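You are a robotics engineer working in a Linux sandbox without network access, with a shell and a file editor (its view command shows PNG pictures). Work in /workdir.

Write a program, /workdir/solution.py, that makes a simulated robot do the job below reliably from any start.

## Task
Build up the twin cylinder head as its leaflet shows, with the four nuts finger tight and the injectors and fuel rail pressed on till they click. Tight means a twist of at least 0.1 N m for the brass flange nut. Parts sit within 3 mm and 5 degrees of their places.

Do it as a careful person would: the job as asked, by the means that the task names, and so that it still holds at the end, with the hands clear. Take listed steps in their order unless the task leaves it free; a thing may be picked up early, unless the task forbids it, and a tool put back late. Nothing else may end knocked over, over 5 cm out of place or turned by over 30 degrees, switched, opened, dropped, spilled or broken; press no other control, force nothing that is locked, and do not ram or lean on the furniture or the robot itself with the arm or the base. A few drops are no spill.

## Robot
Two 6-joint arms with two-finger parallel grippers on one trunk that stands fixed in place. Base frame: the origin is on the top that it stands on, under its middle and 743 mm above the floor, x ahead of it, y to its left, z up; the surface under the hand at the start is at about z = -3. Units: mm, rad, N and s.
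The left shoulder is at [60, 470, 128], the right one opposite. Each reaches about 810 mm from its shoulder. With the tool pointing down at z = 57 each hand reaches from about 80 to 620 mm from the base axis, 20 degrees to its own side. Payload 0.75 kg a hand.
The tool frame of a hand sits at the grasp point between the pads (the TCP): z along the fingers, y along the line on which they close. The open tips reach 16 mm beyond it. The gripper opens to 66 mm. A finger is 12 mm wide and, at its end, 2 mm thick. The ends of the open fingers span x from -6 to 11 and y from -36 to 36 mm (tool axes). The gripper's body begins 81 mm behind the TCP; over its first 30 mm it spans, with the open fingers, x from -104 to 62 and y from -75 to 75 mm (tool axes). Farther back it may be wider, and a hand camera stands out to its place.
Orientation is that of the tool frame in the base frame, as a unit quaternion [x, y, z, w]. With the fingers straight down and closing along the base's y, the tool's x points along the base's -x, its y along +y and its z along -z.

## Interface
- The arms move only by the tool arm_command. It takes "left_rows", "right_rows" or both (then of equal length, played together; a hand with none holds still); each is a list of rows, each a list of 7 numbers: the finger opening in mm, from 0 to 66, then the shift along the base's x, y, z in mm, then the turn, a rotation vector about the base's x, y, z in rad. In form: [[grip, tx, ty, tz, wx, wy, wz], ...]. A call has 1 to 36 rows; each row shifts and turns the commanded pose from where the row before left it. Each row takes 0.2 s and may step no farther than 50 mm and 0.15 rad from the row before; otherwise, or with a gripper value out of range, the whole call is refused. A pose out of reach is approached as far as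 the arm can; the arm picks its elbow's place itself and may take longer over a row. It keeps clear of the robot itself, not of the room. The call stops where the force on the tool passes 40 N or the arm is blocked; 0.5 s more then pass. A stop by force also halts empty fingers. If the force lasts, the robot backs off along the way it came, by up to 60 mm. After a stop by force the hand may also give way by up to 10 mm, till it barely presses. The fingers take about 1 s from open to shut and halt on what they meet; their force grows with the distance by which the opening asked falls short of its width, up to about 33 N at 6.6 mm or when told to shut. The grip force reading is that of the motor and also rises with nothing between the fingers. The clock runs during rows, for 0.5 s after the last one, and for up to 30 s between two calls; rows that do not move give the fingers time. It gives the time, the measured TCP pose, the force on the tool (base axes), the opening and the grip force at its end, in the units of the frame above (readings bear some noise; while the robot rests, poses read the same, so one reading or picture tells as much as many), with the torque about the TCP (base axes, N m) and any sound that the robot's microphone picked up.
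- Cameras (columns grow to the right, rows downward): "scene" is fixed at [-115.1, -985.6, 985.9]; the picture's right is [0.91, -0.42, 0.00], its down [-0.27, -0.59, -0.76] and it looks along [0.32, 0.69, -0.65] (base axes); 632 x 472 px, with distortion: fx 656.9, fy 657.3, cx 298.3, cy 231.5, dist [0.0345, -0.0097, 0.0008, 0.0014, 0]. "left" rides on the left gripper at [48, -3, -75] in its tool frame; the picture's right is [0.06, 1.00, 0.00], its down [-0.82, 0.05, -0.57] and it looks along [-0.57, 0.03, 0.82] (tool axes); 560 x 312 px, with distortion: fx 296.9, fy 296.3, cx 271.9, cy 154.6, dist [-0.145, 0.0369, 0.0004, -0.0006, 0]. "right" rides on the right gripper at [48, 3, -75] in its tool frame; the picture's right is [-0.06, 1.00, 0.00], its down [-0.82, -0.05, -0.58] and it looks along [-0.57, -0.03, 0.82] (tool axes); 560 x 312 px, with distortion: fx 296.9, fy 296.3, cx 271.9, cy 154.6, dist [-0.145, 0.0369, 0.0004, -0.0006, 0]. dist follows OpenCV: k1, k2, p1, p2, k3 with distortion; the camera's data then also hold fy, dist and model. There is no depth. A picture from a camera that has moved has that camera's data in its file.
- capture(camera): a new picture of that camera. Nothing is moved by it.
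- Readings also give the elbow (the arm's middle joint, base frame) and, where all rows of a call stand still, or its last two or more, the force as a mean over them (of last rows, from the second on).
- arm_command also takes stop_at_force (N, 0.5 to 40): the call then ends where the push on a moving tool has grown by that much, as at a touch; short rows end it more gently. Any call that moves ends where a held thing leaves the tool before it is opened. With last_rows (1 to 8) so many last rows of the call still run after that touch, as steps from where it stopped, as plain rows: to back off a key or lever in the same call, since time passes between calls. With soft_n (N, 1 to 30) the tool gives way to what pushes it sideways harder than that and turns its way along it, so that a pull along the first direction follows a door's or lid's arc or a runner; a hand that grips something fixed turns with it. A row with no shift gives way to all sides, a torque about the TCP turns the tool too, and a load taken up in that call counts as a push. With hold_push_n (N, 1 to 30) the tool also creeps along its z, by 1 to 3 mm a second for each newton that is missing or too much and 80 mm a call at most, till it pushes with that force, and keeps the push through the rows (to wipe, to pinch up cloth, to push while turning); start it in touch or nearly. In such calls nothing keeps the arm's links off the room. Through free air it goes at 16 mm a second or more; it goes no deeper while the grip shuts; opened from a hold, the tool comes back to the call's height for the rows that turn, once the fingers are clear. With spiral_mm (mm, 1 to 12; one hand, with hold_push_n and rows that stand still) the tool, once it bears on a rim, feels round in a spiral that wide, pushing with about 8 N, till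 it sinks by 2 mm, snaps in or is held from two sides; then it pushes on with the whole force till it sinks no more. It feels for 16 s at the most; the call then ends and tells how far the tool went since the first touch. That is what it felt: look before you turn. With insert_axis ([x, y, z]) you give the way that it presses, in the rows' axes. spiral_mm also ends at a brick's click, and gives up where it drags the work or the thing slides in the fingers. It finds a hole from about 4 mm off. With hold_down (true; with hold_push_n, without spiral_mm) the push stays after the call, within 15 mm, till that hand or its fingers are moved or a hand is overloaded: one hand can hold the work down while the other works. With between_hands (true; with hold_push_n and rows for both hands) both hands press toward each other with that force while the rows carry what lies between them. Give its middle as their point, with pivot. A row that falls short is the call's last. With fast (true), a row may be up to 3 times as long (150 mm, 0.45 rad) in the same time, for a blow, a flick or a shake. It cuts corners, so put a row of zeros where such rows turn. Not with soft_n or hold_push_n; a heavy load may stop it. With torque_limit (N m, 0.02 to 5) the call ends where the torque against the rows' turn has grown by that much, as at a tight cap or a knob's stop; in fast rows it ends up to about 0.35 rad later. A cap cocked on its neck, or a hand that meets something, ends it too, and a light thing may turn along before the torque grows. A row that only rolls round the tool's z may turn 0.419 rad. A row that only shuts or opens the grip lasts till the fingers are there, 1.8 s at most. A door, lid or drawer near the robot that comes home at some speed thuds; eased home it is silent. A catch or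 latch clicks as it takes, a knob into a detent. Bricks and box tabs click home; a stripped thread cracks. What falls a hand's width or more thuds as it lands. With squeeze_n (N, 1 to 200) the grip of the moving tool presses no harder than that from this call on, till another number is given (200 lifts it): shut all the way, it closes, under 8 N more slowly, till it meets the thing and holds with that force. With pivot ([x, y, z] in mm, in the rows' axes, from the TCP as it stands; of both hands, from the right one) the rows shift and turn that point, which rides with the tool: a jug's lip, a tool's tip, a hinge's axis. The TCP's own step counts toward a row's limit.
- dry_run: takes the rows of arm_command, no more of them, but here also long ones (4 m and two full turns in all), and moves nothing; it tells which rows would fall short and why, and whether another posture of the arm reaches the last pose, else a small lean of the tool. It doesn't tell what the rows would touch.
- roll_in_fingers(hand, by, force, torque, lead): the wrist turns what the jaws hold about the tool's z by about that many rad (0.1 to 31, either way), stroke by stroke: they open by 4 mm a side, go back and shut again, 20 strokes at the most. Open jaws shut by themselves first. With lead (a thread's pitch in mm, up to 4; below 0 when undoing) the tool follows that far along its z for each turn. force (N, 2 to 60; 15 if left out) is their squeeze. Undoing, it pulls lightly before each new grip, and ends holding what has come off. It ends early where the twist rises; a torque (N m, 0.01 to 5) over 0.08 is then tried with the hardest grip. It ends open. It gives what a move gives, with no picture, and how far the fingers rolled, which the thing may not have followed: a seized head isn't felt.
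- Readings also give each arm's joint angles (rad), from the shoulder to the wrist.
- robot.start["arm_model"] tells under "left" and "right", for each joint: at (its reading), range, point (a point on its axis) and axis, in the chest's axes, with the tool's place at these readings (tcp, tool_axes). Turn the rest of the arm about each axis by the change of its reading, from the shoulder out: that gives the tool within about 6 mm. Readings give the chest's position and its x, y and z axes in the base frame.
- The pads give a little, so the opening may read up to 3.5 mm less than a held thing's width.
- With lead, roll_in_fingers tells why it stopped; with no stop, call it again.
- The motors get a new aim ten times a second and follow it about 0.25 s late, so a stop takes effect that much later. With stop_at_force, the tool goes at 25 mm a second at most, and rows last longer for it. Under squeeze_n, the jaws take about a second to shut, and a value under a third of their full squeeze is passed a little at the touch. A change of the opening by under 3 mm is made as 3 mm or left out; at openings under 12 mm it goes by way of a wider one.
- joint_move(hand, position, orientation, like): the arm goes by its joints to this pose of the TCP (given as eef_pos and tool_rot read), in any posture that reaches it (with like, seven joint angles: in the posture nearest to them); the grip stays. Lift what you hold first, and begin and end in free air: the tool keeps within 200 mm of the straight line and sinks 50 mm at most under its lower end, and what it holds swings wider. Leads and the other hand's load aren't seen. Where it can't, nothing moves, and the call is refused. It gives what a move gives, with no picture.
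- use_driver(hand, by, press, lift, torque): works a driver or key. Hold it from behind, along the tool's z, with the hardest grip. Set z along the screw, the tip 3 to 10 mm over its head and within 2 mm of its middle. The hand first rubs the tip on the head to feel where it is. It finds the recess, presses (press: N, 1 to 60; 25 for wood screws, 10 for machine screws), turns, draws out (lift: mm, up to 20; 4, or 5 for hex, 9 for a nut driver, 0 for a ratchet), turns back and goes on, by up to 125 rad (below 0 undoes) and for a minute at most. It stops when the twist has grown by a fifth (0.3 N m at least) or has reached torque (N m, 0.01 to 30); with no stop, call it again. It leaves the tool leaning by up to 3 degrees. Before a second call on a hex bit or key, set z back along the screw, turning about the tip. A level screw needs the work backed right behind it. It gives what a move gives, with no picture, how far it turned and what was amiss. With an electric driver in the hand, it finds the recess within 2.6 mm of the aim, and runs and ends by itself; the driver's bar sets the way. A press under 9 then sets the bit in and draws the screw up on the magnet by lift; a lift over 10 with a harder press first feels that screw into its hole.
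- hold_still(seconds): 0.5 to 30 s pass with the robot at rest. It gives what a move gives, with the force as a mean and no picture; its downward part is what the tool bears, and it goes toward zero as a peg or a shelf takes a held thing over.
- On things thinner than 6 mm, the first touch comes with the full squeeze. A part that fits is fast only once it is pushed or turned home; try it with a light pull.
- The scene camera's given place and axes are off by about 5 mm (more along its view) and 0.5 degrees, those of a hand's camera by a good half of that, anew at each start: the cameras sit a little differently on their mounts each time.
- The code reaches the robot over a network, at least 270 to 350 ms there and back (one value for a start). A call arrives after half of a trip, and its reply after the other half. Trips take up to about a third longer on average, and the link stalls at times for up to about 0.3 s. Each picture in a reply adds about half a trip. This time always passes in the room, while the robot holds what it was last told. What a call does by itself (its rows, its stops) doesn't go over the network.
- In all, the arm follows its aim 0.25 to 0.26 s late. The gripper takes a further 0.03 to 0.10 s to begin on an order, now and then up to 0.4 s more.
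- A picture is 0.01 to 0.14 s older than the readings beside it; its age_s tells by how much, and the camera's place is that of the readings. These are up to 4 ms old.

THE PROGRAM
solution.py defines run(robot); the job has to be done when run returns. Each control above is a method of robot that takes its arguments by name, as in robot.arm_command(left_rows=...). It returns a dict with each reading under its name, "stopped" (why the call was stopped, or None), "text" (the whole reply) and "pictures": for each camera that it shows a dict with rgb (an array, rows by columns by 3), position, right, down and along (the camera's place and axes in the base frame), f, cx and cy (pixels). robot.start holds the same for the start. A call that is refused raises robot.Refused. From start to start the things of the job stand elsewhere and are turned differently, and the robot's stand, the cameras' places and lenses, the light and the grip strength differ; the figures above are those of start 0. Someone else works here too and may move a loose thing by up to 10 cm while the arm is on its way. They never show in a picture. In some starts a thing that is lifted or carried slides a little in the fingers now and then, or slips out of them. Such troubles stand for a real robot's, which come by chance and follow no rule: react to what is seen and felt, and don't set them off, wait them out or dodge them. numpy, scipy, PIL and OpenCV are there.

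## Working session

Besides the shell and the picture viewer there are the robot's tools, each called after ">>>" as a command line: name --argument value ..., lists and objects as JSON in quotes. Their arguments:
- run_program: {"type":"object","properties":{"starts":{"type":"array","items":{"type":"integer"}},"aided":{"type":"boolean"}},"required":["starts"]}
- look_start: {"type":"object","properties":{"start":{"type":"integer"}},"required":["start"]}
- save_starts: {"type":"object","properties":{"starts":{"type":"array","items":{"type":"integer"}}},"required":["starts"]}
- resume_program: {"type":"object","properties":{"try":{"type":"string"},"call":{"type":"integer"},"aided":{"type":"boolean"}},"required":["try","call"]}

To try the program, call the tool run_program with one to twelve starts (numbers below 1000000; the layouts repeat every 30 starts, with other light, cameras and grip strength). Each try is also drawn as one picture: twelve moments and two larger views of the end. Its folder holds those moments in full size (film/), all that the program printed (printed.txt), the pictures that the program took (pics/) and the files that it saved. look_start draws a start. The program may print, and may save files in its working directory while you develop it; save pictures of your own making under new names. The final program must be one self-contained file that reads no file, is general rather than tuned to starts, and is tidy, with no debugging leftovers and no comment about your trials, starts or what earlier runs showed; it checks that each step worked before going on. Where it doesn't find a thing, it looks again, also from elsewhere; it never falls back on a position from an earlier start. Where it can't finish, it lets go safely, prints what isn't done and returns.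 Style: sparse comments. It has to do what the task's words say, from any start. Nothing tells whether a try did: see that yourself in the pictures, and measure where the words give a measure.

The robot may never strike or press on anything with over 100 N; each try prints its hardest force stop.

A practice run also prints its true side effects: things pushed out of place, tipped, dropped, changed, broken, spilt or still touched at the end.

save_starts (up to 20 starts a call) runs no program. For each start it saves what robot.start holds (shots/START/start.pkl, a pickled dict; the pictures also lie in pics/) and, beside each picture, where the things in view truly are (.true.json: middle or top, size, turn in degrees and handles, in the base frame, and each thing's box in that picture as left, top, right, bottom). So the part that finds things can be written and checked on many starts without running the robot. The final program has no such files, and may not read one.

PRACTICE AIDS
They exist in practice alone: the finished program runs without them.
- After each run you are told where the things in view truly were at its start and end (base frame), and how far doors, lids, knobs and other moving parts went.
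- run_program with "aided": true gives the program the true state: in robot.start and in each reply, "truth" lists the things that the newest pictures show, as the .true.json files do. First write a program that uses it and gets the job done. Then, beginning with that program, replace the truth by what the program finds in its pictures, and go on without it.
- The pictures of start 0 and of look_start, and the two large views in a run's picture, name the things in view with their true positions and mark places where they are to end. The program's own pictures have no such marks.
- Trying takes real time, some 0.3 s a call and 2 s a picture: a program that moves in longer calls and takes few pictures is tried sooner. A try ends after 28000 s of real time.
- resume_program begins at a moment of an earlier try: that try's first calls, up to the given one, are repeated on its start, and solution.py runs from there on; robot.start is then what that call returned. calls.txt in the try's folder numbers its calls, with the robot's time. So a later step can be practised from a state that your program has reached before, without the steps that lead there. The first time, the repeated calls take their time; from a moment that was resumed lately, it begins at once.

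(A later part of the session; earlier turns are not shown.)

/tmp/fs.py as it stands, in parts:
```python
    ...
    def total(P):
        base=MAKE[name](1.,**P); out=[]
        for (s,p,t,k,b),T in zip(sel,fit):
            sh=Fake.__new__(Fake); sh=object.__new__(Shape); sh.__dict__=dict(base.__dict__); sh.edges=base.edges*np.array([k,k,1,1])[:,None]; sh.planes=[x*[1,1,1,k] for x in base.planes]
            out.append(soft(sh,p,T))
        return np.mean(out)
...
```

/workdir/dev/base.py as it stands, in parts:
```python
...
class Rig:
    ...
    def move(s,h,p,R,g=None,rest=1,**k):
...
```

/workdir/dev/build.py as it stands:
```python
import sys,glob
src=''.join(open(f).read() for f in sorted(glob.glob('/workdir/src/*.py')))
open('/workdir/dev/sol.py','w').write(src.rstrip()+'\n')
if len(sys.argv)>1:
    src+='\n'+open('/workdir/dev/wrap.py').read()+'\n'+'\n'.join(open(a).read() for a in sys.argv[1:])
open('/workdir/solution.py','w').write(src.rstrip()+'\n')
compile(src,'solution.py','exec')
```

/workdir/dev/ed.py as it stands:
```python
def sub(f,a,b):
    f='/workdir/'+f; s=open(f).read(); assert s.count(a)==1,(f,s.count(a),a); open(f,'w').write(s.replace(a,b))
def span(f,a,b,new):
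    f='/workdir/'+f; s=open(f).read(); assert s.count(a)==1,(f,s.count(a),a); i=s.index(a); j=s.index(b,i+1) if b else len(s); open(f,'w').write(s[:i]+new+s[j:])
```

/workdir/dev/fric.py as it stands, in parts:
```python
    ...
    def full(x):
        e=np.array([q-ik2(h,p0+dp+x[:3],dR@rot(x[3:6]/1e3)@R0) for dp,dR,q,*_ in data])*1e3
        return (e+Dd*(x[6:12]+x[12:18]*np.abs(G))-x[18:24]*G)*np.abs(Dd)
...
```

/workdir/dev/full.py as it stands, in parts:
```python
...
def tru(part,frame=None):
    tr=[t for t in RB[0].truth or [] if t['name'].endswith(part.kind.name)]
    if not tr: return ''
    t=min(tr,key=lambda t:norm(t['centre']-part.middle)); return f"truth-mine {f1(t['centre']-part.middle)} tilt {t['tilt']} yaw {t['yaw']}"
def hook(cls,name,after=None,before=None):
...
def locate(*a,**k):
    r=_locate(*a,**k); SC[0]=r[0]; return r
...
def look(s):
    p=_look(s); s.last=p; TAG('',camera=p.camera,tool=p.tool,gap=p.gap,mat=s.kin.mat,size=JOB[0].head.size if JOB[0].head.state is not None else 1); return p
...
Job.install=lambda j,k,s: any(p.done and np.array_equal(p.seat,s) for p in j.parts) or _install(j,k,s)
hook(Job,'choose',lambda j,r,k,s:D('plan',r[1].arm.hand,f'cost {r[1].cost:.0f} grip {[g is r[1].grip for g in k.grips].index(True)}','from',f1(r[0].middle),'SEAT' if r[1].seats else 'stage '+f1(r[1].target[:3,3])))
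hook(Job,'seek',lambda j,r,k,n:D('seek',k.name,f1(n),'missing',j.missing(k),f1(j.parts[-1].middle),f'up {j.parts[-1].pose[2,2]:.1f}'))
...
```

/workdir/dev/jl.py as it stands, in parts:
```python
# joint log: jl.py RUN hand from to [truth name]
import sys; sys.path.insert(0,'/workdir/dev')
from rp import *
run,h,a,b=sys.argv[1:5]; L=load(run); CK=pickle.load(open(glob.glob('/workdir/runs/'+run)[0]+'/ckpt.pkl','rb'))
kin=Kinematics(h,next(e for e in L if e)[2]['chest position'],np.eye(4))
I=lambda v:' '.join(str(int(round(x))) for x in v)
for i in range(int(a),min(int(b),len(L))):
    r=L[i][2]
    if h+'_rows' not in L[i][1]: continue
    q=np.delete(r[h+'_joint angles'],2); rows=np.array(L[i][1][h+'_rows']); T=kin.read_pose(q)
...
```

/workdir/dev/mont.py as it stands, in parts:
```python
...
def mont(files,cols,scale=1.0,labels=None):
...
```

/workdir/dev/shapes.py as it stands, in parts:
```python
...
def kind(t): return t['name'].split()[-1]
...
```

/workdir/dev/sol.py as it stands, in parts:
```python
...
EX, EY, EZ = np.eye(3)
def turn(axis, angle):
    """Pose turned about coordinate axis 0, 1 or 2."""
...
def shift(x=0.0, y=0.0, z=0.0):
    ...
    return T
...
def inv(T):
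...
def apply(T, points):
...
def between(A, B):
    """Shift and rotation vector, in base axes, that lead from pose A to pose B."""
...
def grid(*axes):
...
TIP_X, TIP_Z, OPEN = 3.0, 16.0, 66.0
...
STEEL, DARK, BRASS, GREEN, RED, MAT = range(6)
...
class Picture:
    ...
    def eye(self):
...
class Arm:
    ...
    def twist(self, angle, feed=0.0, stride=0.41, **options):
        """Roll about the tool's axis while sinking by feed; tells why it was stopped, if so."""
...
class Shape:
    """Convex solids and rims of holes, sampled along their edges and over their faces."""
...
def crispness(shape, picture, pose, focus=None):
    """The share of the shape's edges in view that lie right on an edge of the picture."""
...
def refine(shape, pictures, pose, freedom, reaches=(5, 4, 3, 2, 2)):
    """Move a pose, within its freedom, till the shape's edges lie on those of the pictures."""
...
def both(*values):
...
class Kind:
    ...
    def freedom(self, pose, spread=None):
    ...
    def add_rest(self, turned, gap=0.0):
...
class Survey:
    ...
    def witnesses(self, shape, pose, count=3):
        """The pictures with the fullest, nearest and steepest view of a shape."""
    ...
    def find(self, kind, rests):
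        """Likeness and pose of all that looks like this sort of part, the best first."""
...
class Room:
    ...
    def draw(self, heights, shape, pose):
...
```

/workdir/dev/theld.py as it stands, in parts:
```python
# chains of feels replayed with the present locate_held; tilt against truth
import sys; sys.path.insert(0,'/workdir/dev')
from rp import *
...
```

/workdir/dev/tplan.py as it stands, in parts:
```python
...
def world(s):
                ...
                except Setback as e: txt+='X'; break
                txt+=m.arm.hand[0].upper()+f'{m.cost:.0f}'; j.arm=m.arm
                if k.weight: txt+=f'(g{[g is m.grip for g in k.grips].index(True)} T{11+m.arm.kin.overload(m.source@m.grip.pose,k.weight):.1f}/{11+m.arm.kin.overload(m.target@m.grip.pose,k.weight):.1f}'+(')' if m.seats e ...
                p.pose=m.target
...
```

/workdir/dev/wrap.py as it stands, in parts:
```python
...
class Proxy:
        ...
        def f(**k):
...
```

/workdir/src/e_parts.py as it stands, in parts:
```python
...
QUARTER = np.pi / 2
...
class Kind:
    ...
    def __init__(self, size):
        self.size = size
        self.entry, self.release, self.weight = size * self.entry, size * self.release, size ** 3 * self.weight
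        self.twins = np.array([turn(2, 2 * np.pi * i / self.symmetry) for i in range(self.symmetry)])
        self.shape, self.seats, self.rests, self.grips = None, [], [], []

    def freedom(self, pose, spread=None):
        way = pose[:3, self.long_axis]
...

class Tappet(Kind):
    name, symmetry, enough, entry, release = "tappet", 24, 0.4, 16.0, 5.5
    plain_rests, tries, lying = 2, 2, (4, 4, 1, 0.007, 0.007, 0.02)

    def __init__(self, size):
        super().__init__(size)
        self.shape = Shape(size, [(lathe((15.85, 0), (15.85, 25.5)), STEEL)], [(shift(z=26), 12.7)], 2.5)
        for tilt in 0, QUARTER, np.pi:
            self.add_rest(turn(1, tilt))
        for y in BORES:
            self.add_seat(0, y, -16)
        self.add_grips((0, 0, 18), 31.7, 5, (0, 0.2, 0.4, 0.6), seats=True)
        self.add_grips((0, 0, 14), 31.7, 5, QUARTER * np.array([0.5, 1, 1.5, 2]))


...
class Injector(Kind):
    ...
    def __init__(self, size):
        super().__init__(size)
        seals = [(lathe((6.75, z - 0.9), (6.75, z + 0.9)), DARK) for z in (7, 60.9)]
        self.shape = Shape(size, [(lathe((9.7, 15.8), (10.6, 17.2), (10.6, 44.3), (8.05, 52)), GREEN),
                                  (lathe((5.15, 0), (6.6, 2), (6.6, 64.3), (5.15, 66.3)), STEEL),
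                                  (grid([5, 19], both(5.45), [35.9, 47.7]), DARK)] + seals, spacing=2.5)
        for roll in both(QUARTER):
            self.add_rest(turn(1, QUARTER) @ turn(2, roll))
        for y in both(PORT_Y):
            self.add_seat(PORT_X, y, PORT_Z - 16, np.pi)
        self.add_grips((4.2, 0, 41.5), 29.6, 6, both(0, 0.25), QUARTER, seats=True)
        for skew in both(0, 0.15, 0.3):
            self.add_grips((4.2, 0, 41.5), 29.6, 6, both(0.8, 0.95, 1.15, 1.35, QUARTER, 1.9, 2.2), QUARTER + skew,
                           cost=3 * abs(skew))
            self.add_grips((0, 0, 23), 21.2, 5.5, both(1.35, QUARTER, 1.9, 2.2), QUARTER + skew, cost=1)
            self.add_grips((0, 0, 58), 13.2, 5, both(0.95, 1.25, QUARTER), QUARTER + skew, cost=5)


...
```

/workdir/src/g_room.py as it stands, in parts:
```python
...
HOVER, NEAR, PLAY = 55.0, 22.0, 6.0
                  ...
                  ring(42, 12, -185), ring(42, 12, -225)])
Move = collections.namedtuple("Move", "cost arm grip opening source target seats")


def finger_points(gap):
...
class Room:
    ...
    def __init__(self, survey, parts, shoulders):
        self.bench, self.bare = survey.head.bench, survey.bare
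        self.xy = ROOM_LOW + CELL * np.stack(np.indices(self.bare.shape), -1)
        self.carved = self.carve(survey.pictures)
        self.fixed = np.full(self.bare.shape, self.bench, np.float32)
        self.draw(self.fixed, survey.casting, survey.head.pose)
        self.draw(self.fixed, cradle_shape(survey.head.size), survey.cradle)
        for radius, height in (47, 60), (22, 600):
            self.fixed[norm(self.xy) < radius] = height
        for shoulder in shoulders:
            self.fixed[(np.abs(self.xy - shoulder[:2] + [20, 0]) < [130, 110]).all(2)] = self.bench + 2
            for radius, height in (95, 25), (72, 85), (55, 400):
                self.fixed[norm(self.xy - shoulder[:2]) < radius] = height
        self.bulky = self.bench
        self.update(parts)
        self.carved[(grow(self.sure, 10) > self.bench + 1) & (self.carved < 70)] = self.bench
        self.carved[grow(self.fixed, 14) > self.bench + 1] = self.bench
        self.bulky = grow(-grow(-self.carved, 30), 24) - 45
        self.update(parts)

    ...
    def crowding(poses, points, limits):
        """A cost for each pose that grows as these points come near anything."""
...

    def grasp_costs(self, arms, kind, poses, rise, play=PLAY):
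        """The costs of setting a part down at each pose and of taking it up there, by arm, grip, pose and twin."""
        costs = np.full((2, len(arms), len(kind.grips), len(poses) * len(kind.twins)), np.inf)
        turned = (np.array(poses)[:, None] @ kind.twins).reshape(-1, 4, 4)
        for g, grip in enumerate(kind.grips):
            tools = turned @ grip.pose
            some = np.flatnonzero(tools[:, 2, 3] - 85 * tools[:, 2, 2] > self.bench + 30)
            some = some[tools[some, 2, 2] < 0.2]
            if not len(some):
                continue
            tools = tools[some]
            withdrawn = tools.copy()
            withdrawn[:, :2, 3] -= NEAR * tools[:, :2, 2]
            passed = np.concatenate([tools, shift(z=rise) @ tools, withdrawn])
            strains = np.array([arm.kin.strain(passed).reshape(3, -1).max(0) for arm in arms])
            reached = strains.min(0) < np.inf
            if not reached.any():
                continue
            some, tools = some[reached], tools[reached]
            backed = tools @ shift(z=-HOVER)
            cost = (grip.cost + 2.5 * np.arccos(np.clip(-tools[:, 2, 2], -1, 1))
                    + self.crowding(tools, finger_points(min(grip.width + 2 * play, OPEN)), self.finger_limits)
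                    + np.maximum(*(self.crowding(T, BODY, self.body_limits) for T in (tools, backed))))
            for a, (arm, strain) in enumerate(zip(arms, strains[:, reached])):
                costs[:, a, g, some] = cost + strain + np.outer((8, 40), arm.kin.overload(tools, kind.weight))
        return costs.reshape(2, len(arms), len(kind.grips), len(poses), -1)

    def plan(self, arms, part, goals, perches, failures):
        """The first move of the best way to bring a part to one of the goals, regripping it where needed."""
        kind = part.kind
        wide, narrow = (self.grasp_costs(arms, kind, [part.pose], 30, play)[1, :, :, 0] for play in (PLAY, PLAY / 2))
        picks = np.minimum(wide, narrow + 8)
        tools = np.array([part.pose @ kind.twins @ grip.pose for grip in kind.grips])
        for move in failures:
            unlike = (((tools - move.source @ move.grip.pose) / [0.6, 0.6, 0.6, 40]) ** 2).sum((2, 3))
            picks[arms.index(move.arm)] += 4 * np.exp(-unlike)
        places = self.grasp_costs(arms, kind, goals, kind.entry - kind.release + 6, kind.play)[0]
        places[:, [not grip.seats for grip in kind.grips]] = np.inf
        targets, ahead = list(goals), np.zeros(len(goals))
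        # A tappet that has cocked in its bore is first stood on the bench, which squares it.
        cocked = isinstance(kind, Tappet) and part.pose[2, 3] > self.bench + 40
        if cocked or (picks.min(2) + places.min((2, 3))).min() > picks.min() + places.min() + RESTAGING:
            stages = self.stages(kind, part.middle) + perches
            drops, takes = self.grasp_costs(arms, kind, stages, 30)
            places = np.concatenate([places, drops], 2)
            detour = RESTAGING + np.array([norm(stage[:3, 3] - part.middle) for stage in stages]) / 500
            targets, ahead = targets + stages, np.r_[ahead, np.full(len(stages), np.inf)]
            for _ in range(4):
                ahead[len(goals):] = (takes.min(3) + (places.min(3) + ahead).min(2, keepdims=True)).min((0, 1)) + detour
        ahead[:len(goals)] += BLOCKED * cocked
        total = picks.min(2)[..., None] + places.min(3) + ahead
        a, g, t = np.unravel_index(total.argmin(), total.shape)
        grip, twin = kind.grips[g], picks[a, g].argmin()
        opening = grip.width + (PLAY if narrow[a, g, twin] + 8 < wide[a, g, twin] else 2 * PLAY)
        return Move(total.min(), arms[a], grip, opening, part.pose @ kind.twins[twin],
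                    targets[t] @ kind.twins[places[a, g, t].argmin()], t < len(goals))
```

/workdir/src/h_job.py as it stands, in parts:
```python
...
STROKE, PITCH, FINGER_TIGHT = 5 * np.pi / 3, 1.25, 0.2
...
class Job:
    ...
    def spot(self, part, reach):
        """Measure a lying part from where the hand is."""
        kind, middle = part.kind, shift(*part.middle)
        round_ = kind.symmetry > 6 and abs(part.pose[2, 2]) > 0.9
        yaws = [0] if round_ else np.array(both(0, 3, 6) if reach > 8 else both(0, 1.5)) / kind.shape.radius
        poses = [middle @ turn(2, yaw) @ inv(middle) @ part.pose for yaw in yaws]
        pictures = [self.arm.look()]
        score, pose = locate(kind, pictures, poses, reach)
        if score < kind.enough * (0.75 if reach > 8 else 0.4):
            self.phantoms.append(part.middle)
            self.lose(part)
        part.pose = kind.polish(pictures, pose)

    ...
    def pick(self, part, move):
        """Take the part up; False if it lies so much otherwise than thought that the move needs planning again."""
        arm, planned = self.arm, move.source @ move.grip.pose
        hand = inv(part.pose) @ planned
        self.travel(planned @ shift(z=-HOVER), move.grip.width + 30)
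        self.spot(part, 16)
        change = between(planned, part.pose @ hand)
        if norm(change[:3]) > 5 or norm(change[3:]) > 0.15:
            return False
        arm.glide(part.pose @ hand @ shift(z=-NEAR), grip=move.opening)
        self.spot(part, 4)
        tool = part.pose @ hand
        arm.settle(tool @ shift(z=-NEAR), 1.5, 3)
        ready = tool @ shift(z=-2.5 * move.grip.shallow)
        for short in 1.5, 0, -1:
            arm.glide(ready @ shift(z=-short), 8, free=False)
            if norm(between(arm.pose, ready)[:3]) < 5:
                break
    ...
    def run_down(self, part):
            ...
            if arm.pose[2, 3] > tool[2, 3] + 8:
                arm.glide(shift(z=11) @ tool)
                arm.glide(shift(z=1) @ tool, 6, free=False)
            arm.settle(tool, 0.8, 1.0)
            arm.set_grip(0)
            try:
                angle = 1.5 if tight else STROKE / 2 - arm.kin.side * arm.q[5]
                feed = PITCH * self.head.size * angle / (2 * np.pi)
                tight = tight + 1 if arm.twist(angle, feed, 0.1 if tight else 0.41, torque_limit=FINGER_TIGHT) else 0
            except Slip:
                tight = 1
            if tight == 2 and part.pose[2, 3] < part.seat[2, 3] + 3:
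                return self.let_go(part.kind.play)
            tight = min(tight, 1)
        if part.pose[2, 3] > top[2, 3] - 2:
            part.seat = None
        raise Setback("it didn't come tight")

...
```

View /workdir/v/a.jpg

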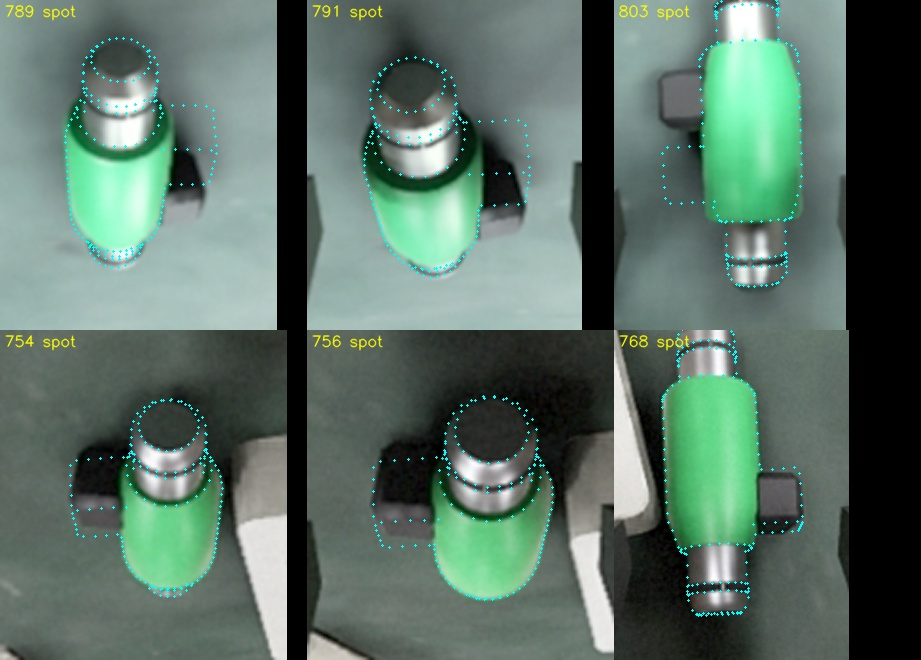

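```bash
cd /workdir/dev; cat > /tmp/t.py <<'EOF'
import sys; sys.path.insert(0,'/workdir/dev')
from tplan import *
class Stand(Kind):
    def __init__(s,size):
        super().__init__(size)
        s.shape=Shape(size,[(grid(both(42),both(18),[0,20]),STEEL)],[(shift(x,0,20),7) for x in both(22)],4); s.add_rest(np.eye(4))
ims=[];names=[]
for s in (0,26,5,8):
    arms,head,sv,kinds,parts,F,room=world(s); k=Stand(head.size); f=sv.find(k,k.rests)
    print(s,[(round(c,2),(apply(inv(head.pose),T[:3,3])).round(),round(np.degrees(between(head.pose,T)[5]))) for c,T in f[:3]])
    for p in sv.witnesses(k.shape,f[0][1])[:3]:
        from rp import draw
        ims.append(draw(p,k.shape,[f[0][1]],260,12)); names.append(str(s))
cv2.imwrite('/workdir/v/a.jpg',mont(ims,4,1,names))
EOF
python3 /tmp/t.py; cat fitshape.py | head -50
```

```text
0 [(np.float64(0.66), array([ 126., -261.,  -77.]), 90), (np.float64(0.37), array([ 249., -204.,  -77.]), 91), (np.float64(0.31), array([ 82., 545., -77.]), -1)]
26 [(np.float64(0.67), array([ 126., -246.,  -76.]), -90), (np.float64(0.29), array([-236., -471.,  -76.]), 87), (np.float64(0.25), array([ 42., 574., -76.]), -90)]
5 [(np.float64(0.65), array([ 124., -262.,  -86.]), -90), (np.float64(0.32), array([-58., 237., -86.]), 0), (np.float64(0.26), array([435., 156., -86.]), 74)]
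8 [(np.float64(0.67), array([ 125., -261.,  -77.]), 90), (np.float64(0.32), array([212., 226., -77.]), 91), (np.float64(0.31), array([ 221., -127.,  -77.]), -90)]
import sys,time,inspect
from shapes import *
S=samples(); ims=[]
def soft(sh,p,T):
    pts,st,w=sh.seen_edges(p,T); uv,n,l=trace(p,T,pts,st); m,c=edge_offsets(p,uv,n,3); ok=sample(p.clear,uv)>0
    return (w*l*ok*np.minimum(c/.12,1)*np.exp(-m**2/1.5)).sum()/(w*l*ok).sum()
for name in sys.argv[1:]:
    sel=[x for x in S if kind(x[2])==name and (x[1].tag=='near' or name in('camshaft','rail'))][:30]
    P={k:v.default for k,v in inspect.signature(MAKE[name]).parameters.items() if k!='k'}; poses=[]
    spread=[5,5,.7 if name!='camshaft' else 1.5,.15 if name in('camshaft','injector') else .01,.01,.05]
    ax=lambda T:(frame(T[:3,2],EZ,T[:3,3]) if name=='injector' else frame(unit(T[:3,0]*[1,1,0]),EZ,T[:3,3]))[:3,:3]
    for s,p,t,k,b in sel:
        sh=MAKE[name](k); T=true_pose(t,k,b); T=search(sh,p,[T@turn(0,r) for r in((-.2,0,.2) if name=='camshaft' else(0,))],8)[0]; poses.append(T)
    def total(P):
        base=MAKE[name](1.,**P); out=[]
        for (s,p,t,k,b),T in zip(sel,fit):
            sh=Fake.__new__(Fake); sh=object.__new__(Shape); sh.__dict__=dict(base.__dict__); sh.edges=base.edges*np.array([k,k,1,1])[:,None]; sh.planes=[x*[1,1,1,k] for x in base.planes]
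            out.append(soft(sh,p,T))
        return np.mean(out)
    for x in sel: x[1].__class__=type('P',(Picture,),{'smooth':x[1].smooth})
    for step in (1,.6,.3,.15):
        fit=[refine(MAKE[name](k,**P),[p],T,spread,ax(T),(3,2,2)) for (s,p,t,k,b),T in zip(sel,poses)]
        cur=total(P)
        for key in P:
            for sg in (1,-1):
                for n in range(3):
                    Q=dict(P); Q[key]+=sg*step*(5 if key[0]=='a' else 1); v=total(Q)
                    if v>cur+1e-4: P,cur=Q,v
                    else: break
                if n: break
    print(name,round(cur,3),','.join(f'{k}={round(v,2)}' for k,v in P.items()))
    print(np.mean([between(np.eye(4),inv(true_pose(t,k,b))@F) for (s,p,t,k,b),F in zip(sel,fit)],0))
    if name=='camshaft': print([(t['tilt'],int(np.degrees(np.arctan2(F[2,1],F[2,2])))) for (s,p,t,k,b),F in zip(sel,fit)])
    ims+=[draw(p,MAKE[name](k,**P),[F],330) for (s,p,t,k,b),F in list(zip(sel,fit))[:4]]
cv2.imwrite('/workdir/v/a.jpg',mont(ims,6,1))
```

View /workdir/v/a.jpg

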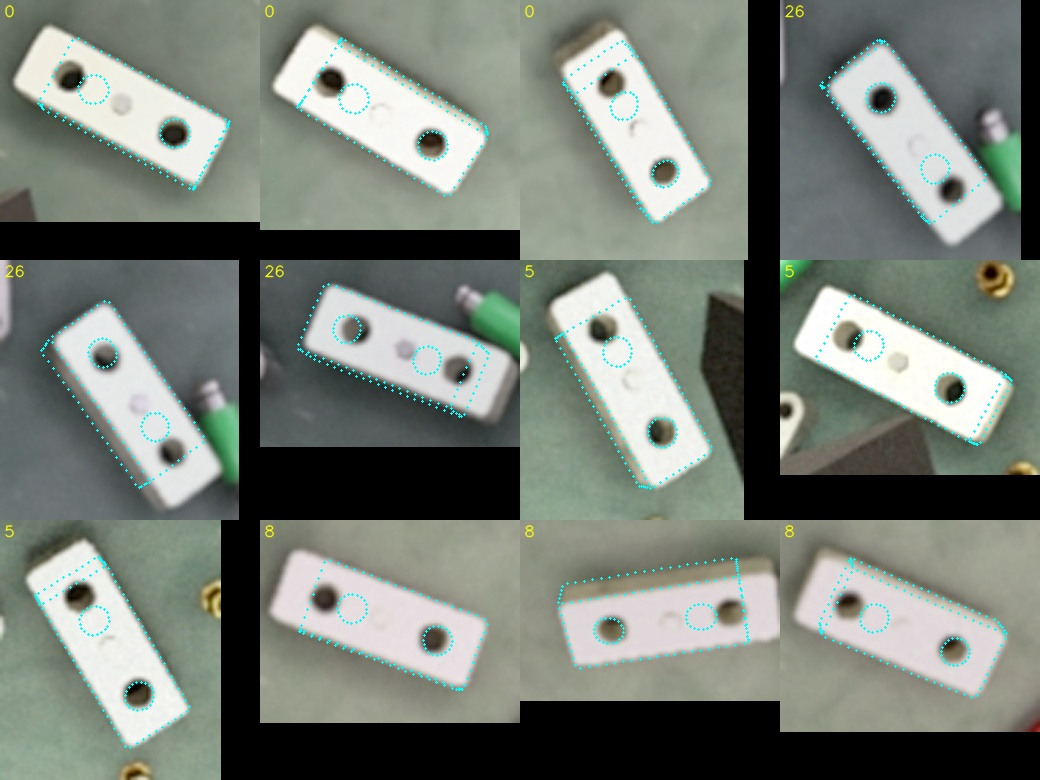

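```bash
cd /workdir/dev; cat > /tmp/t.py <<'EOF'
import sys; sys.path.insert(0,'/workdir/dev')
from tplan import *
class Stand(Kind):
    def __init__(s,size,a=49,b=18,h=20,d=29,r=7.3):
        super().__init__(size)
        s.shape=Shape(size,[(grid(both(a),both(b),[0,h]),STEEL)],[(shift(x,0,h),r) for x in both(d)],4); s.add_rest(np.eye(4))
W=[]
for s in (0,26,5,8):
    arms,head,sv,kinds,parts,F,room=world(s); k=Stand(head.size); t=time.time(); f=sv.find(k,k.rests)
    print(s,[(round(c,2),(apply(inv(head.pose),T[:3,3])).round(),round(np.degrees(between(head.pose,T)[5]))) for c,T in f[:2]],time.time()-t)
    W.append((head.size,f[0][1],sv.witnesses(k.shape,f[0][1],8)))
def sc(**P):
    o=[]
    for size,T,pics in W:
        k=Stand(size,**P); T=refine(k.shape,pics,T,k.freedom(T)); o+=[crispness(k.shape,p,T) for p in pics]
    return round(np.mean(o),3)
print([(h,sc(h=h)) for h in (14,16,18,20,22,24,26)])
print([(h,sc(a=h)) for h in (48,49,50,51)],[(h,sc(b=h)) for h in (16,17,18,19)],[(h,sc(d=h)) for h in (28,29,30)])
EOF
python3 /tmp/t.py | sed 's/np.float64//g'
```

```text
0 [((0.82), array([ 125., -254.,  -77.]), -90), ((0.31), array([ 248., -188.,  -77.]), -89)] 2.0098958015441895
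26 [((0.8), array([ 126., -254.,  -76.]), 90), ((0.36), array([232., 157., -75.]), 90)] 1.986581563949585
5 [((0.8), array([ 123., -255.,  -86.]), -90), ((0.33), array([ 94., 237., -86.]), -180)] 2.285583734512329
8 [((0.82), array([ 125., -253.,  -77.]), -90), ((0.31), array([-133., -616.,  -77.]), 180)] 1.7453868389129639
[(14, (0.733)), (16, (0.783)), (18, (0.785)), (20, (0.745)), (22, (0.666)), (24, (0.566)), (26, (0.491))]
[(48, (0.699)), (49, (0.745)), (50, (0.779)), (51, (0.762))] [(16, (0.665)), (17, (0.78)), (18, (0.745)), (19, (0.607))] [(28, (0.762)), (29, (0.745)), (30, (0.705))]
```

```bash
cd /workdir; cat > /tmp/e.py <<'EOF'
import sys; sys.path.insert(0,'/workdir/dev')
from ed import *
sub('src/e_parts.py','''class Tappet(Kind):''','''class Stand(Kind):
    """The bolted block with two holes, which is only to be kept clear of."""
    enough = 0.5

    def __init__(self, size):
        super().__init__(size)
        holes = [(shift(x, 0, 17.5), 7.3) for x in both(28.5)]
        self.shape = Shape(size, [(grid(both(50), both(17.3), [0, 17.5]), STEEL)], holes, 4)
        self.add_rest(np.eye(4))


class Tappet(Kind):''')
sub('src/e_parts.py','''        self.shape, self.seats, self.rests, self.grips = None, [], [], []
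''','''        self.shape, self.seats, self.rests, self.grips = None, [], [], []
        self.lookalikes = [np.eye(4)]  # turns of it that are hard to tell apart from afar
''')
sub('src/e_parts.py','''        for roll in both(QUARTER):
            self.add_rest(turn(1, QUARTER) @ turn(2, roll))
''','''        for roll in both(QUARTER):
            self.add_rest(turn(1, QUARTER) @ turn(2, roll))
        self.lookalikes += [shift(z=33 * size) @ turn(axis, np.pi) @ shift(z=-33 * size) for axis in range(3)]
''')
sub('src/h_job.py','''        poses = [middle @ turn(2, yaw) @ inv(middle) @ part.pose for yaw in yaws]
        pictures = [self.arm.look()]
        score, pose = locate(kind, pictures, poses, reach)
''','''        poses = np.array([middle @ turn(2, yaw) @ inv(middle) @ part.pose for yaw in yaws])
        pictures = [self.arm.look()]
        fits = [locate(kind, pictures, poses @ turned, reach) for turned in kind.lookalikes[:None if reach > 8 else 1]]
        score, pose = max(fits, key=lambda fit: fit[0] * (1.15 if fit is fits[0] else 1))
''')
sub('src/g_room.py','''        for radius, height in (47, 60), (22, 600):''','''        stand = Stand(survey.head.size)
        for score, pose in survey.find(stand, stand.rests):
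            if score > stand.enough:
                self.draw(self.fixed, stand.shape, pose)
        for radius, height in (47, 60), (22, 600):''')
sub('src/g_room.py','''Move = collections.namedtuple("Move", "cost arm grip opening source target seats")
''','''Move = collections.namedtuple("Move", "cost arm grip approach source target seats")
Approach = collections.namedtuple("Approach", "play aside cost")
# Where room is short, the fingers open less, and one of them may pass close by the part.
APPROACHES = [Approach(PLAY, 0, 0), Approach(3, 0, 8), Approach(4, 3.4, 10), Approach(4, -3.4, 10)]
''')
sub('src/g_room.py','kind, poses, rise, play=PLAY):','kind, poses, rise, play=PLAY, aside=0.0):')
sub('src/g_room.py','''            backed = tools @ shift(z=-HOVER)
''','''            backed, fingers = tools @ shift(z=-HOVER), finger_points(min(grip.width + 2 * play, OPEN)) + aside * EY
''')
sub('src/g_room.py','self.crowding(tools, finger_points(min(grip.width + 2 * play, OPEN)), self.finger_limits)','self.crowding(tools, fingers, self.finger_limits)')
span('src/g_room.py','        wide, narrow = (','        tools = np.array([part.pose','''        approaches = np.array([self.grasp_costs(arms, kind, [part.pose], 30, play, aside)[1, :, :, 0] + cost
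                               for play, aside, cost in APPROACHES[:2 if kind.weight else None]])
        picks = approaches.min(0)
''')
sub('src/g_room.py','''            picks[arms.index(move.arm)] += 4 * np.exp(-unlike)
''','''            picks[arms.index(move.arm)] += 4 * np.exp(-unlike)
            picks[:, [grip.width == move.grip.width for grip in kind.grips]] += 2.5
''')
span('src/g_room.py','''        grip, twin = kind.grips[g]''',None,'''        twin = picks[a, g].argmin()
        return Move(total.min(), arms[a], kind.grips[g], APPROACHES[approaches[:, a, g, twin].argmin()],
                    part.pose @ kind.twins[twin], targets[t] @ kind.twins[places[a, g, t].argmin()], t < len(goals))

''')
sub('src/h_job.py','self.arm, move.source @ move.grip.pose\n','self.arm, move.source @ move.grip.pose @ shift(y=move.approach.aside)\n')
sub('src/h_job.py','grip=move.opening)','grip=move.grip.width + 2 * move.approach.play)')
sub('dev/full.py',"'SEAT' if r[1].seats","tuple(r[1].approach[:2]),'SEAT' if r[1].seats")
sub('dev/tplan.py',"j.arm=m.arm\n","j.arm=m.arm; txt+='' if m.approach.play==6 else f'<g{[g is m.grip for g in k.grips].index(True)} {m.approach.aside}>'\n")
EOF
python3 /tmp/e.py && python3 dev/build.py dev/full.py && cd dev && (timeout 560 python3 tplan.py 'range(0,30,2)' > /tmp/p0.txt & timeout 560 python3 tplan.py 'range(1,30,2)' > /tmp/p1.txt; wait; cat /tmp/p0.txt /tmp/p1.txt | sort -n | sed 's/ T[0-9./]*//g' | grep -E '<|X|[LR][3-9][0-9]|[LR][0-9]{3}')
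```

```text
8 tap R0 L7R0 L8R0 L8R0 | cam L8(g11 to 156,10)R0(g11) | cap R0 R176R0 | nut R0 R0 R0 R5 | inj R12R1 R27R12R1 | fue R4 25s
17 tap L7R0 L2 L1 L0 | cam L2(g7) | cap R2 R2 | nut R1 L0 R1 R1 | inj R13L1 R38<g100 -3.4>R12R1 | fue R17R5 21s
```

```bash
cd /workdir; awk -F'[][ ]' '($2>=550 && $2<=612) || ($2>=671 && $2<=735)' runs/033_start146/dev.txt | sed -E 's/^\[([0-9]+) t=([0-9]+) r=[0-9]+\]/\1/; s/truth-mine/tm/' | cut -c1-170; python3 dev/jl.py 033_start146 right 555 566;  python3 dev/jl.py 033_start146 right 590 598
```

```text
550  sight 0.59 [0.4 0.3 2.0] yaw 26 tm [-1.3 1.6 -0.7] tilt 0 yaw 89.0
555   twist q6 2.60 [-22.7 -94.7 69.3] gap 11.2  [120.0]
558  sight 0.53 [0.1 0.3 0.1] yaw 27 tm [-0.9 1.7 0.3] tilt 0 yaw 149.0
561   ! {'stopped': 'stopped in row 6 (right hand): the force on the tool passed its limit at 44 N (the readings are from after the stop)'}
561   twist q6 -0.64 [-22.5 -104.6 71.8] gap 0.0 STOP [120.0]
565  sight 0.56 [0.5 -0.3 2.1] yaw 34 tm [-1.4 2.2 -1.7] tilt 0 yaw 93.0
569   twist q6 -2.64 [-26.5 -95.3 71.1] gap 11.6 STOP [120.0]
572 DONE nut
572 == install nut [23.1 -94.0 47.4]
572 plan right cost 8 grip 0 from [378.6 -89.0 -0.9] SEAT
575  spot 0.82 [-0.5 -0.4 -0.0] z -0.0 tm [-0.0 2.4 0.9] tilt 0 yaw -58.0
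577  spot 0.80 [-0.0 -0.2 0.0] z -0.0 tm [-0.0 2.7 0.9] tilt 0 yaw -58.0
582  grasp 0.78 gap -0.8 [0.4 0.0 0.2][0.0 -0.0 -0.0] at [13.2 -188.3 -80.1] tm [-1.2 1.7 0.5] tilt 0 yaw -59.0
586  feel 0.44 gap -0.8 [0.4 0.0 0.2][0.0 -0.0 -0.0] at [22.7 -96.9 79.7] tm [-0.9 2.5 1.0] tilt 4 yaw -95.0
592   twist q6 2.60 [22.5 -95.1 77.0] gap 11.4  [126.0]
593   press [0.0 0.0 5.0] [22.3 -95.3 81.0] gap 11.2
594   press [0.0 0.0 5.0] [22.1 -95.2 81.0] gap 11.2
595   ! {'stopped': 'stopped in row 2 (right hand): the held thing left the tool'}
595 SETBACK in start_nut : it slipped out of the fingers
604  sight 0.75 [-1.6 1.3 6.2] yaw 16 tm [0.3 1.1 0.1] tilt 0 yaw -38.0
610   twist q6 -2.60 [20.1 -92.2 75.2] gap 11.6  [125.0]
671 DONE nut
671 == install injector [-75.0 40.0 -51.7]
671 plan right cost 12 grip 132 from [88.8 -67.9 3.0] stage [283.8 120.3 22.1]
674  spot 0.52 [-1.0 -0.2 0.5] z 0.3 tm [-0.8 1.1 -0.5] tilt 90 yaw 34.0
676  spot 0.51 [-0.7 1.0 -0.4] z -0.1 tm [-0.2 0.1 -0.1] tilt 90 yaw 34.0
682  grasp 0.41 gap -0.7 [-0.1 0.5 0.3][0.6 0.0 0.5] at [-315.9 -120.0 -69.5] tm [-0.1 -0.5 -0.2] tilt 90 yaw 33.0
685  feel 0.56 gap -0.7 [-0.1 0.5 0.3][0.6 0.0 0.5] at [-74.4 39.0 -8.4] tm [-1.2 2.5 1.8] tilt 1 yaw -171.0
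694  sink False [-73.9 41.2 -40.1] [-2.3, -7.4, 3.2]
696  feel 0.62 gap -0.7 [-0.1 0.5 0.3][0.6 0.0 0.5] at [-75.1 42.8 -27.0] tm [-1.1 2.5 2.2] tilt 0 yaw -170.0
702  sink False [-72.1 42.0 -40.0] [-0.8, 2.1, 5.2]
704  feel 0.50 gap -0.9 [0.7 0.3 0.6][0.6 0.0 0.5] at [-72.7 44.6 -24.6] tm [-2.4 2.0 2.0] tilt 2 yaw -171.0
713  sink False [-73.9 40.5 -39.1] [0.5, -2.8, 0.2]
715  feel 0.49 gap -0.9 [0.7 0.3 0.6][0.6 0.0 0.5] at [-73.3 39.2 -26.9] tm [-2.1 1.7 2.2] tilt 2 yaw -171.0
723  feel 0.49 gap -0.7 [0.7 0.3 0.6][0.6 0.0 0.5] at [-73.1 40.4 -49.6] tm [-1.9 2.0 1.5] tilt 1 yaw -170.0
723  sink True [-73.0 40.7 -49.3] 
726 plan left cost 1 grip 2 from [282.5 124.1 53.4] SEAT
729  spot 0.65 [-0.0 -0.1 -0.4] z 28.6 tm [-1.5 2.1 1.0] tilt 0 yaw -171.0
731  spot 0.44 [-0.4 -0.1 -0.3] z 28.3 tm [-1.1 2.1 1.3] tilt 0 yaw -171.0
555 t1059.9 n13 g0/11.2 d[0 0 -1] p[338 -2 137] q[1021 742 735 35 1670 2601] lag[-2 -11 -20 3 11 -13] F[-3 -4 4] 
556 t1062.0 n1 g24/24.3 d[0 0 0] p[338 -2 137] q[1021 742 735 35 1670 2611] lag[-2 -11 -20 3 11 -3] F[0 -1 0] 
557 t1065.5 n13 g24/24.3 d[0 0 0] p[338 -3 132] q[1023 742 754 30 1656 -2599] lag[0 -11 -1 -2 -3 16] F[3 4 2] 
559 t1067.2 n1 g24/24.3 d[0 1 25] p[338 -1 136] q[1023 742 740 33 1660 -2585] lag[0 23 3 -1 1 -1] F[0 0 -3] 
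560 t1068.7 n1 g0/11.2 d[0 0 0] p[339 -1 139] q[1023 738 737 30 1660 -2585] lag[0 19 0 -4 1 -1] F[5 8 0] 
561 t1070.8 n13 g0/0.0 d[0 0 -1] p[339 -12 140] q[1016 733 744 21 1700 -644] lag[0 -11 -1 0 0 0] F[-4 -4 -3] in row 6 
562 t1072.4 n1 g24/23.9 d[0 0 0] p[339 -12 140] q[1016 733 744 21 1700 -648] lag[0 -11 -1 0 0 -4] F[-1 -2 0] 
563 t1073.8 n3 g24/23.9 d[0 0 11] p[339 -12 155] q[1016 731 695 23 1742 -648] lag[0 -26 15 2 -9 -4] F[-6 -7 -3] 
564 t1075.6 n5 g24/23.9 d[0 0 0] p[339 -11 158] q[1016 744 661 23 1766 -2601] lag[0 -13 -19 2 15 13] F[-5 -8 -3] 
590 t1132.4 n1 g0/11.4 d[0 1 8] p[381 -1 149] q[960 799 593 31 1667 -2627] lag[1 17 12 -2 -7 0] F[0 1 -2] 
591 t1134.5 n6 g0/11.4 d[0 0 -13] p[380 -1 146] q[960 792 616 33 1651 -2621] lag[1 10 -8 -1 5 2] F[5 8 1] 
592 t1138.0 n13 g0/11.4 d[0 0 -1] p[381 0 145] q[958 792 621 37 1642 2597] lag[-1 11 -9 3 1 -16] F[6 8 -2] 
593 t1139.9 n5 g0/11.2 d[1 3 19] p[381 -1 148] q[958 798 597 37 1662 2604] lag[0 37 -10 -1 25 7] F[4 5 -2] 
594 t1141.7 n5 g0/11.2 d[0 -1 4] p[381 -1 148] q[958 798 597 38 1662 2604] lag[0 31 14 0 5 0] F[1 1 -5] 
595 t1143.3 n3 g0/0.0 d[0 0 -24] p[380 1 157] q[960 812 543 40 1700 2604] lag[0 -11 -1 0 0 0] F[-1 -1 0] in row 2 
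596 t1144.3 n1 g0/0.0 d[0 0 7] p[379 1 155] q[960 812 550 44 1693 2604] lag[0 0 7 4 -7 0] F[5 6 2] 
597 t1145.6 n1 g8/8.0 d[0 0 0] p[379 2 153] q[960 812 557 45 1688 2604] lag[0 0 14 5 -12 0] F[1 1 0] 
```

```bash
cd /workdir; cat dev/only.py; cat > /tmp/e.py <<'EOF'
import sys; sys.path.insert(0,'/workdir/dev')
from ed import *
span('src/h_job.py','''                tight = tight + 1 if arm.twist''','''            except Slip:''','''                stopped = arm.twist(angle, feed, 0.1 if tight else 0.41, torque_limit=FINGER_TIGHT) or ""
                tight = tight + 1 if "torque" in stopped else int(bool(stopped))
''')
EOF
python3 /tmp/e.py; sed -i 's/^ONLY=.*/ONLY=(Injector,Rail)/' dev/only.py; python3 dev/build.py dev/full.py dev/only.py; cd dev; python3 twhy.py 26 inj | grep -A4 "inj" | cut -c1-150
```

```text
ONLY=('camshaft',)
_inst2=Job.install
Job.install=lambda j,k,s: k.name in ONLY and _inst2(j,k,s)
26 inj [ 89. -67.   5.] head [356.  87.  70.]
   0.0 right 132 [0. 0. 0.] 0 [0. 0.] 0.77 [] [] [ 1.16  0.25  2.27  1.4   0.67 -2.21]
   0.0 right 134 [0. 0. 0.] 0 [0. 0.] 0.62 [] [] [ 1.22  0.22  2.21  1.09  0.6  -1.86]
   0.0 right 135 [0. 0. 0.] 0 [0. 0.] 0.62 [] [] [1.21 0.23 2.23 1.1  0.6  1.25]
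   0.0 right 136 [0. 0. 0.] 0 [0. 0.] 0.42 [] [] [ 1.31  0.22  2.11  0.63  0.62 -1.36]
--
26 inj [ 524. -196.    5.] head [356.  87.  70.]
   5.7 right 166 [0. 0. 0.] 1 [0. 0.] 0.62 [] [] [0.27 0.58 1.61 0.82 0.83 1.52]
   5.7 right 167 [0. 0. 0.] 1 [0. 0.] 0.62 [] [] [ 0.28  0.58  1.59  0.81  0.83 -1.6 ]
   5.7 right 110 [0. 0. 0.] 1 [0. 0.] 0.64 [] [] [0.25 0.64 1.49 0.79 1.   1.63]
   5.7 right 111 [0. 0. 0.] 1 [0. 0.] 0.64 [] [] [ 0.26  0.65  1.47  0.78  1.01 -1.49]
```

>>> run_program --starts '[128,146]' --aided true

```text
start 128: the program ran to its end; ended at 163 s after 81 calls; force stops 0; side effects: none; picture: runs/034_start128/film.png
truly, at the start (base frame, mm): shimmed tappet middle [470.0, -91.0, 5.0], turned -121.0 degrees; shimmed tappet middle [373.0, 268.0, 5.0], turned -86.0 degrees; shimmed tappet middle [144.0, 204.0, 5.0], turned -49.0 degrees; shimmed tappet middle [301.0, 259.0, 5.0], turned -80.0 degrees; camshaft middle [368.0, 90.0, 30.0], turned -176.0 degrees; cam bearing cap middle [360.0, -385.0, 1.0], turned -152.0 degrees; cam bearing cap middle [294.0, -459.0, 1.0], turned 9.0 degrees; brass flange nut middle [176.0, -60.0, -1.0], turned -148.0 degrees; brass flange nut middle [510.0, -171.0, -1.0], turned 147.0 degrees; brass flange nut middle [470.0, -281.0, -1.0], turned -172.0 degrees; brass flange nut middle [417.0, -320.0, -1.0], turned -81.0 degrees; port injector middle [264.0, -311.0, 1.0], turned -121.0 degrees; port injector middle [595.0, -329.0, 1.0], turned 85.0 degrees; fuel rail middle [473.0, -484.0, 3.0], turned 162.0 degrees; long lead boot middle [286.0, 347.0, 2.0], turned 4.0 degrees; long lead boot middle [245.0, 337.0, 2.0], turned 4.0 degrees
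truly, at the end (base frame, mm): shimmed tappet middle [470.0, -91.0, 5.0], turned -121.0 degrees; shimmed tappet middle [373.0, 268.0, 5.0], turned -86.0 degrees; shimmed tappet middle [144.0, 204.0, 5.0], turned -49.0 degrees; shimmed tappet middle [301.0, 259.0, 5.0], turned -80.0 degrees; camshaft middle [368.0, 90.0, 30.0], turned -176.0 degrees; cam bearing cap middle [360.0, -385.0, 1.0], turned -152.0 degrees; cam bearing cap middle [294.0, -459.0, 1.0], turned 9.0 degrees; brass flange nut middle [176.0, -60.0, -1.0], turned -148.0 degrees; brass flange nut middle [510.0, -171.0, -1.0], turned 147.0 degrees; brass flange nut middle [470.0, -281.0, -1.0], turned -172.0 degrees; brass flange nut middle [417.0, -320.0, -1.0], turned -81.0 degrees; port injector middle [264.0, -311.0, 1.0], turned -121.0 degrees; port injector middle [595.0, -329.0, 1.0], turned 85.0 degrees; fuel rail middle [473.0, -484.0, 3.0], turned 162.0 degrees; long lead boot middle [286.0, 347.0, 2.0], turned 4.0 degrees; long lead boot middle [245.0, 337.0, 2.0], turned 4.0 degrees
The cylinder head is built up.

start 146: the program ran to its end; ended at 172 s after 83 calls; force stops 0; side effects: none; picture: runs/034_start146/film.png
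truly, at the start (base frame, mm): shimmed tappet middle [372.0, 453.0, 6.0], turned -39.0 degrees; shimmed tappet middle [624.0, 378.0, 6.0], turned 46.0 degrees; shimmed tappet middle [522.0, 339.0, 6.0], turned -46.0 degrees; shimmed tappet middle [355.0, 528.0, 6.0], turned 120.0 degrees; camshaft middle [444.0, 145.0, 15.0], turned -90.0 degrees; cam bearing cap middle [469.0, -72.0, 3.0], turned 148.0 degrees; cam bearing cap middle [527.0, 23.0, 3.0], turned 4.0 degrees; brass flange nut middle [378.0, -87.0, 0.0], turned -58.0 degrees; brass flange nut middle [549.0, -299.0, 0.0], turned 153.0 degrees; brass flange nut middle [342.0, -128.0, 0.0], turned -28.0 degrees; brass flange nut middle [258.0, -276.0, 0.0], turned -31.0 degrees; port injector middle [533.0, -196.0, 3.0], turned -8.0 degrees; port injector middle [87.0, -67.0, 3.0], turned 34.0 degrees; fuel rail middle [394.0, -248.0, 4.0], turned 33.0 degrees; tail lamp leaflet middle [388.0, -780.0, 121.0], turned -87.0 degrees; long lead boot middle [261.0, 563.0, 4.0], turned 3.0 degrees
truly, at the end (base frame, mm): shimmed tappet middle [372.0, 453.0, 6.0], turned -39.0 degrees; shimmed tappet middle [624.0, 378.0, 6.0], turned 46.0 degrees; shimmed tappet middle [522.0, 339.0, 6.0], turned -46.0 degrees; shimmed tappet middle [355.0, 528.0, 6.0], turned 120.0 degrees; camshaft middle [444.0, 145.0, 15.0], turned -90.0 degrees; cam bearing cap middle [469.0, -72.0, 3.0], turned 148.0 degrees; cam bearing cap middle [527.0, 23.0, 3.0], turned 4.0 degrees; brass flange nut middle [378.0, -87.0, 0.0], turned -58.0 degrees; brass flange nut middle [549.0, -299.0, 0.0], turned 153.0 degrees; brass flange nut middle [342.0, -128.0, 0.0], turned -28.0 degrees; brass flange nut middle [258.0, -276.0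, 0.0], turned -31.0 degrees; port injector middle [533.0, -196.0, 3.0], turned -8.0 degrees; port injector middle [87.0, -67.0, 3.0], turned 34.0 degrees; fuel rail middle [394.0, -248.0, 4.0], turned 33.0 degrees; long lead boot middle [303.0, 574.0, 4.0], turned 3.0 degrees; long lead boot middle [261.0, 563.0, 4.0], turned 3.0 degrees
The cylinder head is built up.
```

```bash
cd /workdir; sed -i "s/^ONLY=.*/ONLY=('injector','fuel rail')/" dev/only.py; python3 dev/build.py dev/full.py dev/only.py; rm -rf runs/034*
```

```text
(no output)
```

>>> run_program --starts '[128,146]' --aided true

```text
start 128: the program ran to its end; ended at 523 s after 266 calls; force stops 0; side effects: none; picture: runs/035_start128/film.png
truly, at the start (base frame, mm): shimmed tappet middle [470.0, -91.0, 5.0], turned -121.0 degrees; shimmed tappet middle [373.0, 268.0, 5.0], turned -86.0 degrees; shimmed tappet middle [144.0, 204.0, 5.0], turned -49.0 degrees; shimmed tappet middle [301.0, 259.0, 5.0], turned -80.0 degrees; camshaft middle [368.0, 90.0, 30.0], turned -176.0 degrees; cam bearing cap middle [360.0, -385.0, 1.0], turned -152.0 degrees; cam bearing cap middle [294.0, -459.0, 1.0], turned 9.0 degrees; brass flange nut middle [176.0, -60.0, -1.0], turned -148.0 degrees; brass flange nut middle [510.0, -171.0, -1.0], turned 147.0 degrees; brass flange nut middle [470.0, -281.0, -1.0], turned -172.0 degrees; brass flange nut middle [417.0, -320.0, -1.0], turned -81.0 degrees; port injector middle [264.0, -311.0, 1.0], turned -121.0 degrees; port injector middle [595.0, -329.0, 1.0], turned 85.0 degrees; fuel rail middle [473.0, -484.0, 3.0], turned 162.0 degrees; long lead boot middle [286.0, 347.0, 2.0], turned 4.0 degrees; long lead boot middle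 [245.0, 337.0, 2.0], turned 4.0 degrees
truly, at the end (base frame, mm): shimmed tappet middle [470.0, -91.0, 5.0], turned -121.0 degrees; shimmed tappet middle [373.0, 268.0, 5.0], turned -86.0 degrees; shimmed tappet middle [144.0, 204.0, 5.0], turned -49.0 degrees; shimmed tappet middle [301.0, 259.0, 5.0], turned -80.0 degrees; camshaft middle [368.0, 90.0, 30.0], turned -176.0 degrees; cam bearing cap middle [360.0, -385.0, 1.0], turned -152.0 degrees; cam bearing cap middle [294.0, -459.0, 1.0], turned 9.0 degrees; brass flange nut middle [176.0, -60.0, -1.0], turned -148.0 degrees; brass flange nut middle [510.0, -171.0, -1.0], turned 147.0 degrees; brass flange nut middle [470.0, -281.0, -1.0], turned -172.0 degrees; brass flange nut middle [417.0, -320.0, -1.0], turned -81.0 degrees; port injector middle [265.0, -104.0, 52.0], turned -87.0 degrees; port injector middle [271.0, -180.0, 52.0], turned -85.0 degrees; fuel rail middle [272.0, -142.0, 86.0], turned 94.0 degrees; long lead boot middle [286.0, 347.0, 2.0], turned 4.0 degrees; long lead boot middle [245.0, 337.0, 2.0], turned 4.0 degrees
The cylinder head is built up.

start 146: the program ran to its end; ended at 624 s after 307 calls; force stops 0; side effects: none; picture: runs/035_start146/film.png
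truly, at the start (base frame, mm): shimmed tappet middle [372.0, 453.0, 6.0], turned -39.0 degrees; shimmed tappet middle [624.0, 378.0, 6.0], turned 46.0 degrees; shimmed tappet middle [522.0, 339.0, 6.0], turned -46.0 degrees; shimmed tappet middle [355.0, 528.0, 6.0], turned 120.0 degrees; camshaft middle [444.0, 145.0, 15.0], turned -90.0 degrees; cam bearing cap middle [469.0, -72.0, 3.0], turned 148.0 degrees; cam bearing cap middle [527.0, 23.0, 3.0], turned 4.0 degrees; brass flange nut middle [378.0, -87.0, 0.0], turned -58.0 degrees; brass flange nut middle [549.0, -299.0, 0.0], turned 153.0 degrees; brass flange nut middle [342.0, -128.0, 0.0], turned -28.0 degrees; brass flange nut middle [258.0, -276.0, 0.0], turned -31.0 degrees; port injector middle [533.0, -196.0, 3.0], turned -8.0 degrees; port injector middle [87.0, -67.0, 3.0], turned 34.0 degrees; fuel rail middle [394.0, -248.0, 4.0], turned 33.0 degrees; tail lamp leaflet middle [388.0, -780.0, 121.0], turned -87.0 degrees; long lead boot middle [261.0, 563.0, 4.0], turned 3.0 degrees
truly, at the end (base frame, mm): shimmed tappet middle [372.0, 453.0, 6.0], turned -39.0 degrees; shimmed tappet middle [624.0, 378.0, 6.0], turned 46.0 degrees; shimmed tappet middle [522.0, 339.0, 6.0], turned -46.0 degrees; shimmed tappet middle [355.0, 528.0, 6.0], turned 120.0 degrees; camshaft middle [444.0, 145.0, 15.0], turned -90.0 degrees; cam bearing cap middle [469.0, -72.0, 3.0], turned 148.0 degrees; cam bearing cap middle [527.0, 23.0, 3.0], turned 4.0 degrees; brass flange nut middle [378.0, -87.0, 0.0], turned -58.0 degrees; brass flange nut middle [549.0, -299.0, 0.0], turned 153.0 degrees; brass flange nut middle [342.0, -128.0, 0.0], turned -28.0 degrees; brass flange nut middle [258.0, -276.0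, 0.0], turned -31.0 degrees; port injector middle [283.0, 47.0, 53.0], turned -87.0 degrees; port injector middle [278.0, 122.0, 53.0], turned -87.0 degrees; fuel rail middle [284.0, 85.0, 87.0], turned 94.0 degrees; long lead boot middle [303.0, 574.0, 4.0], turned 3.0 degrees; long lead boot middle [261.0, 563.0, 4.0], turned 3.0 degrees
The cylinder head is built up.
```

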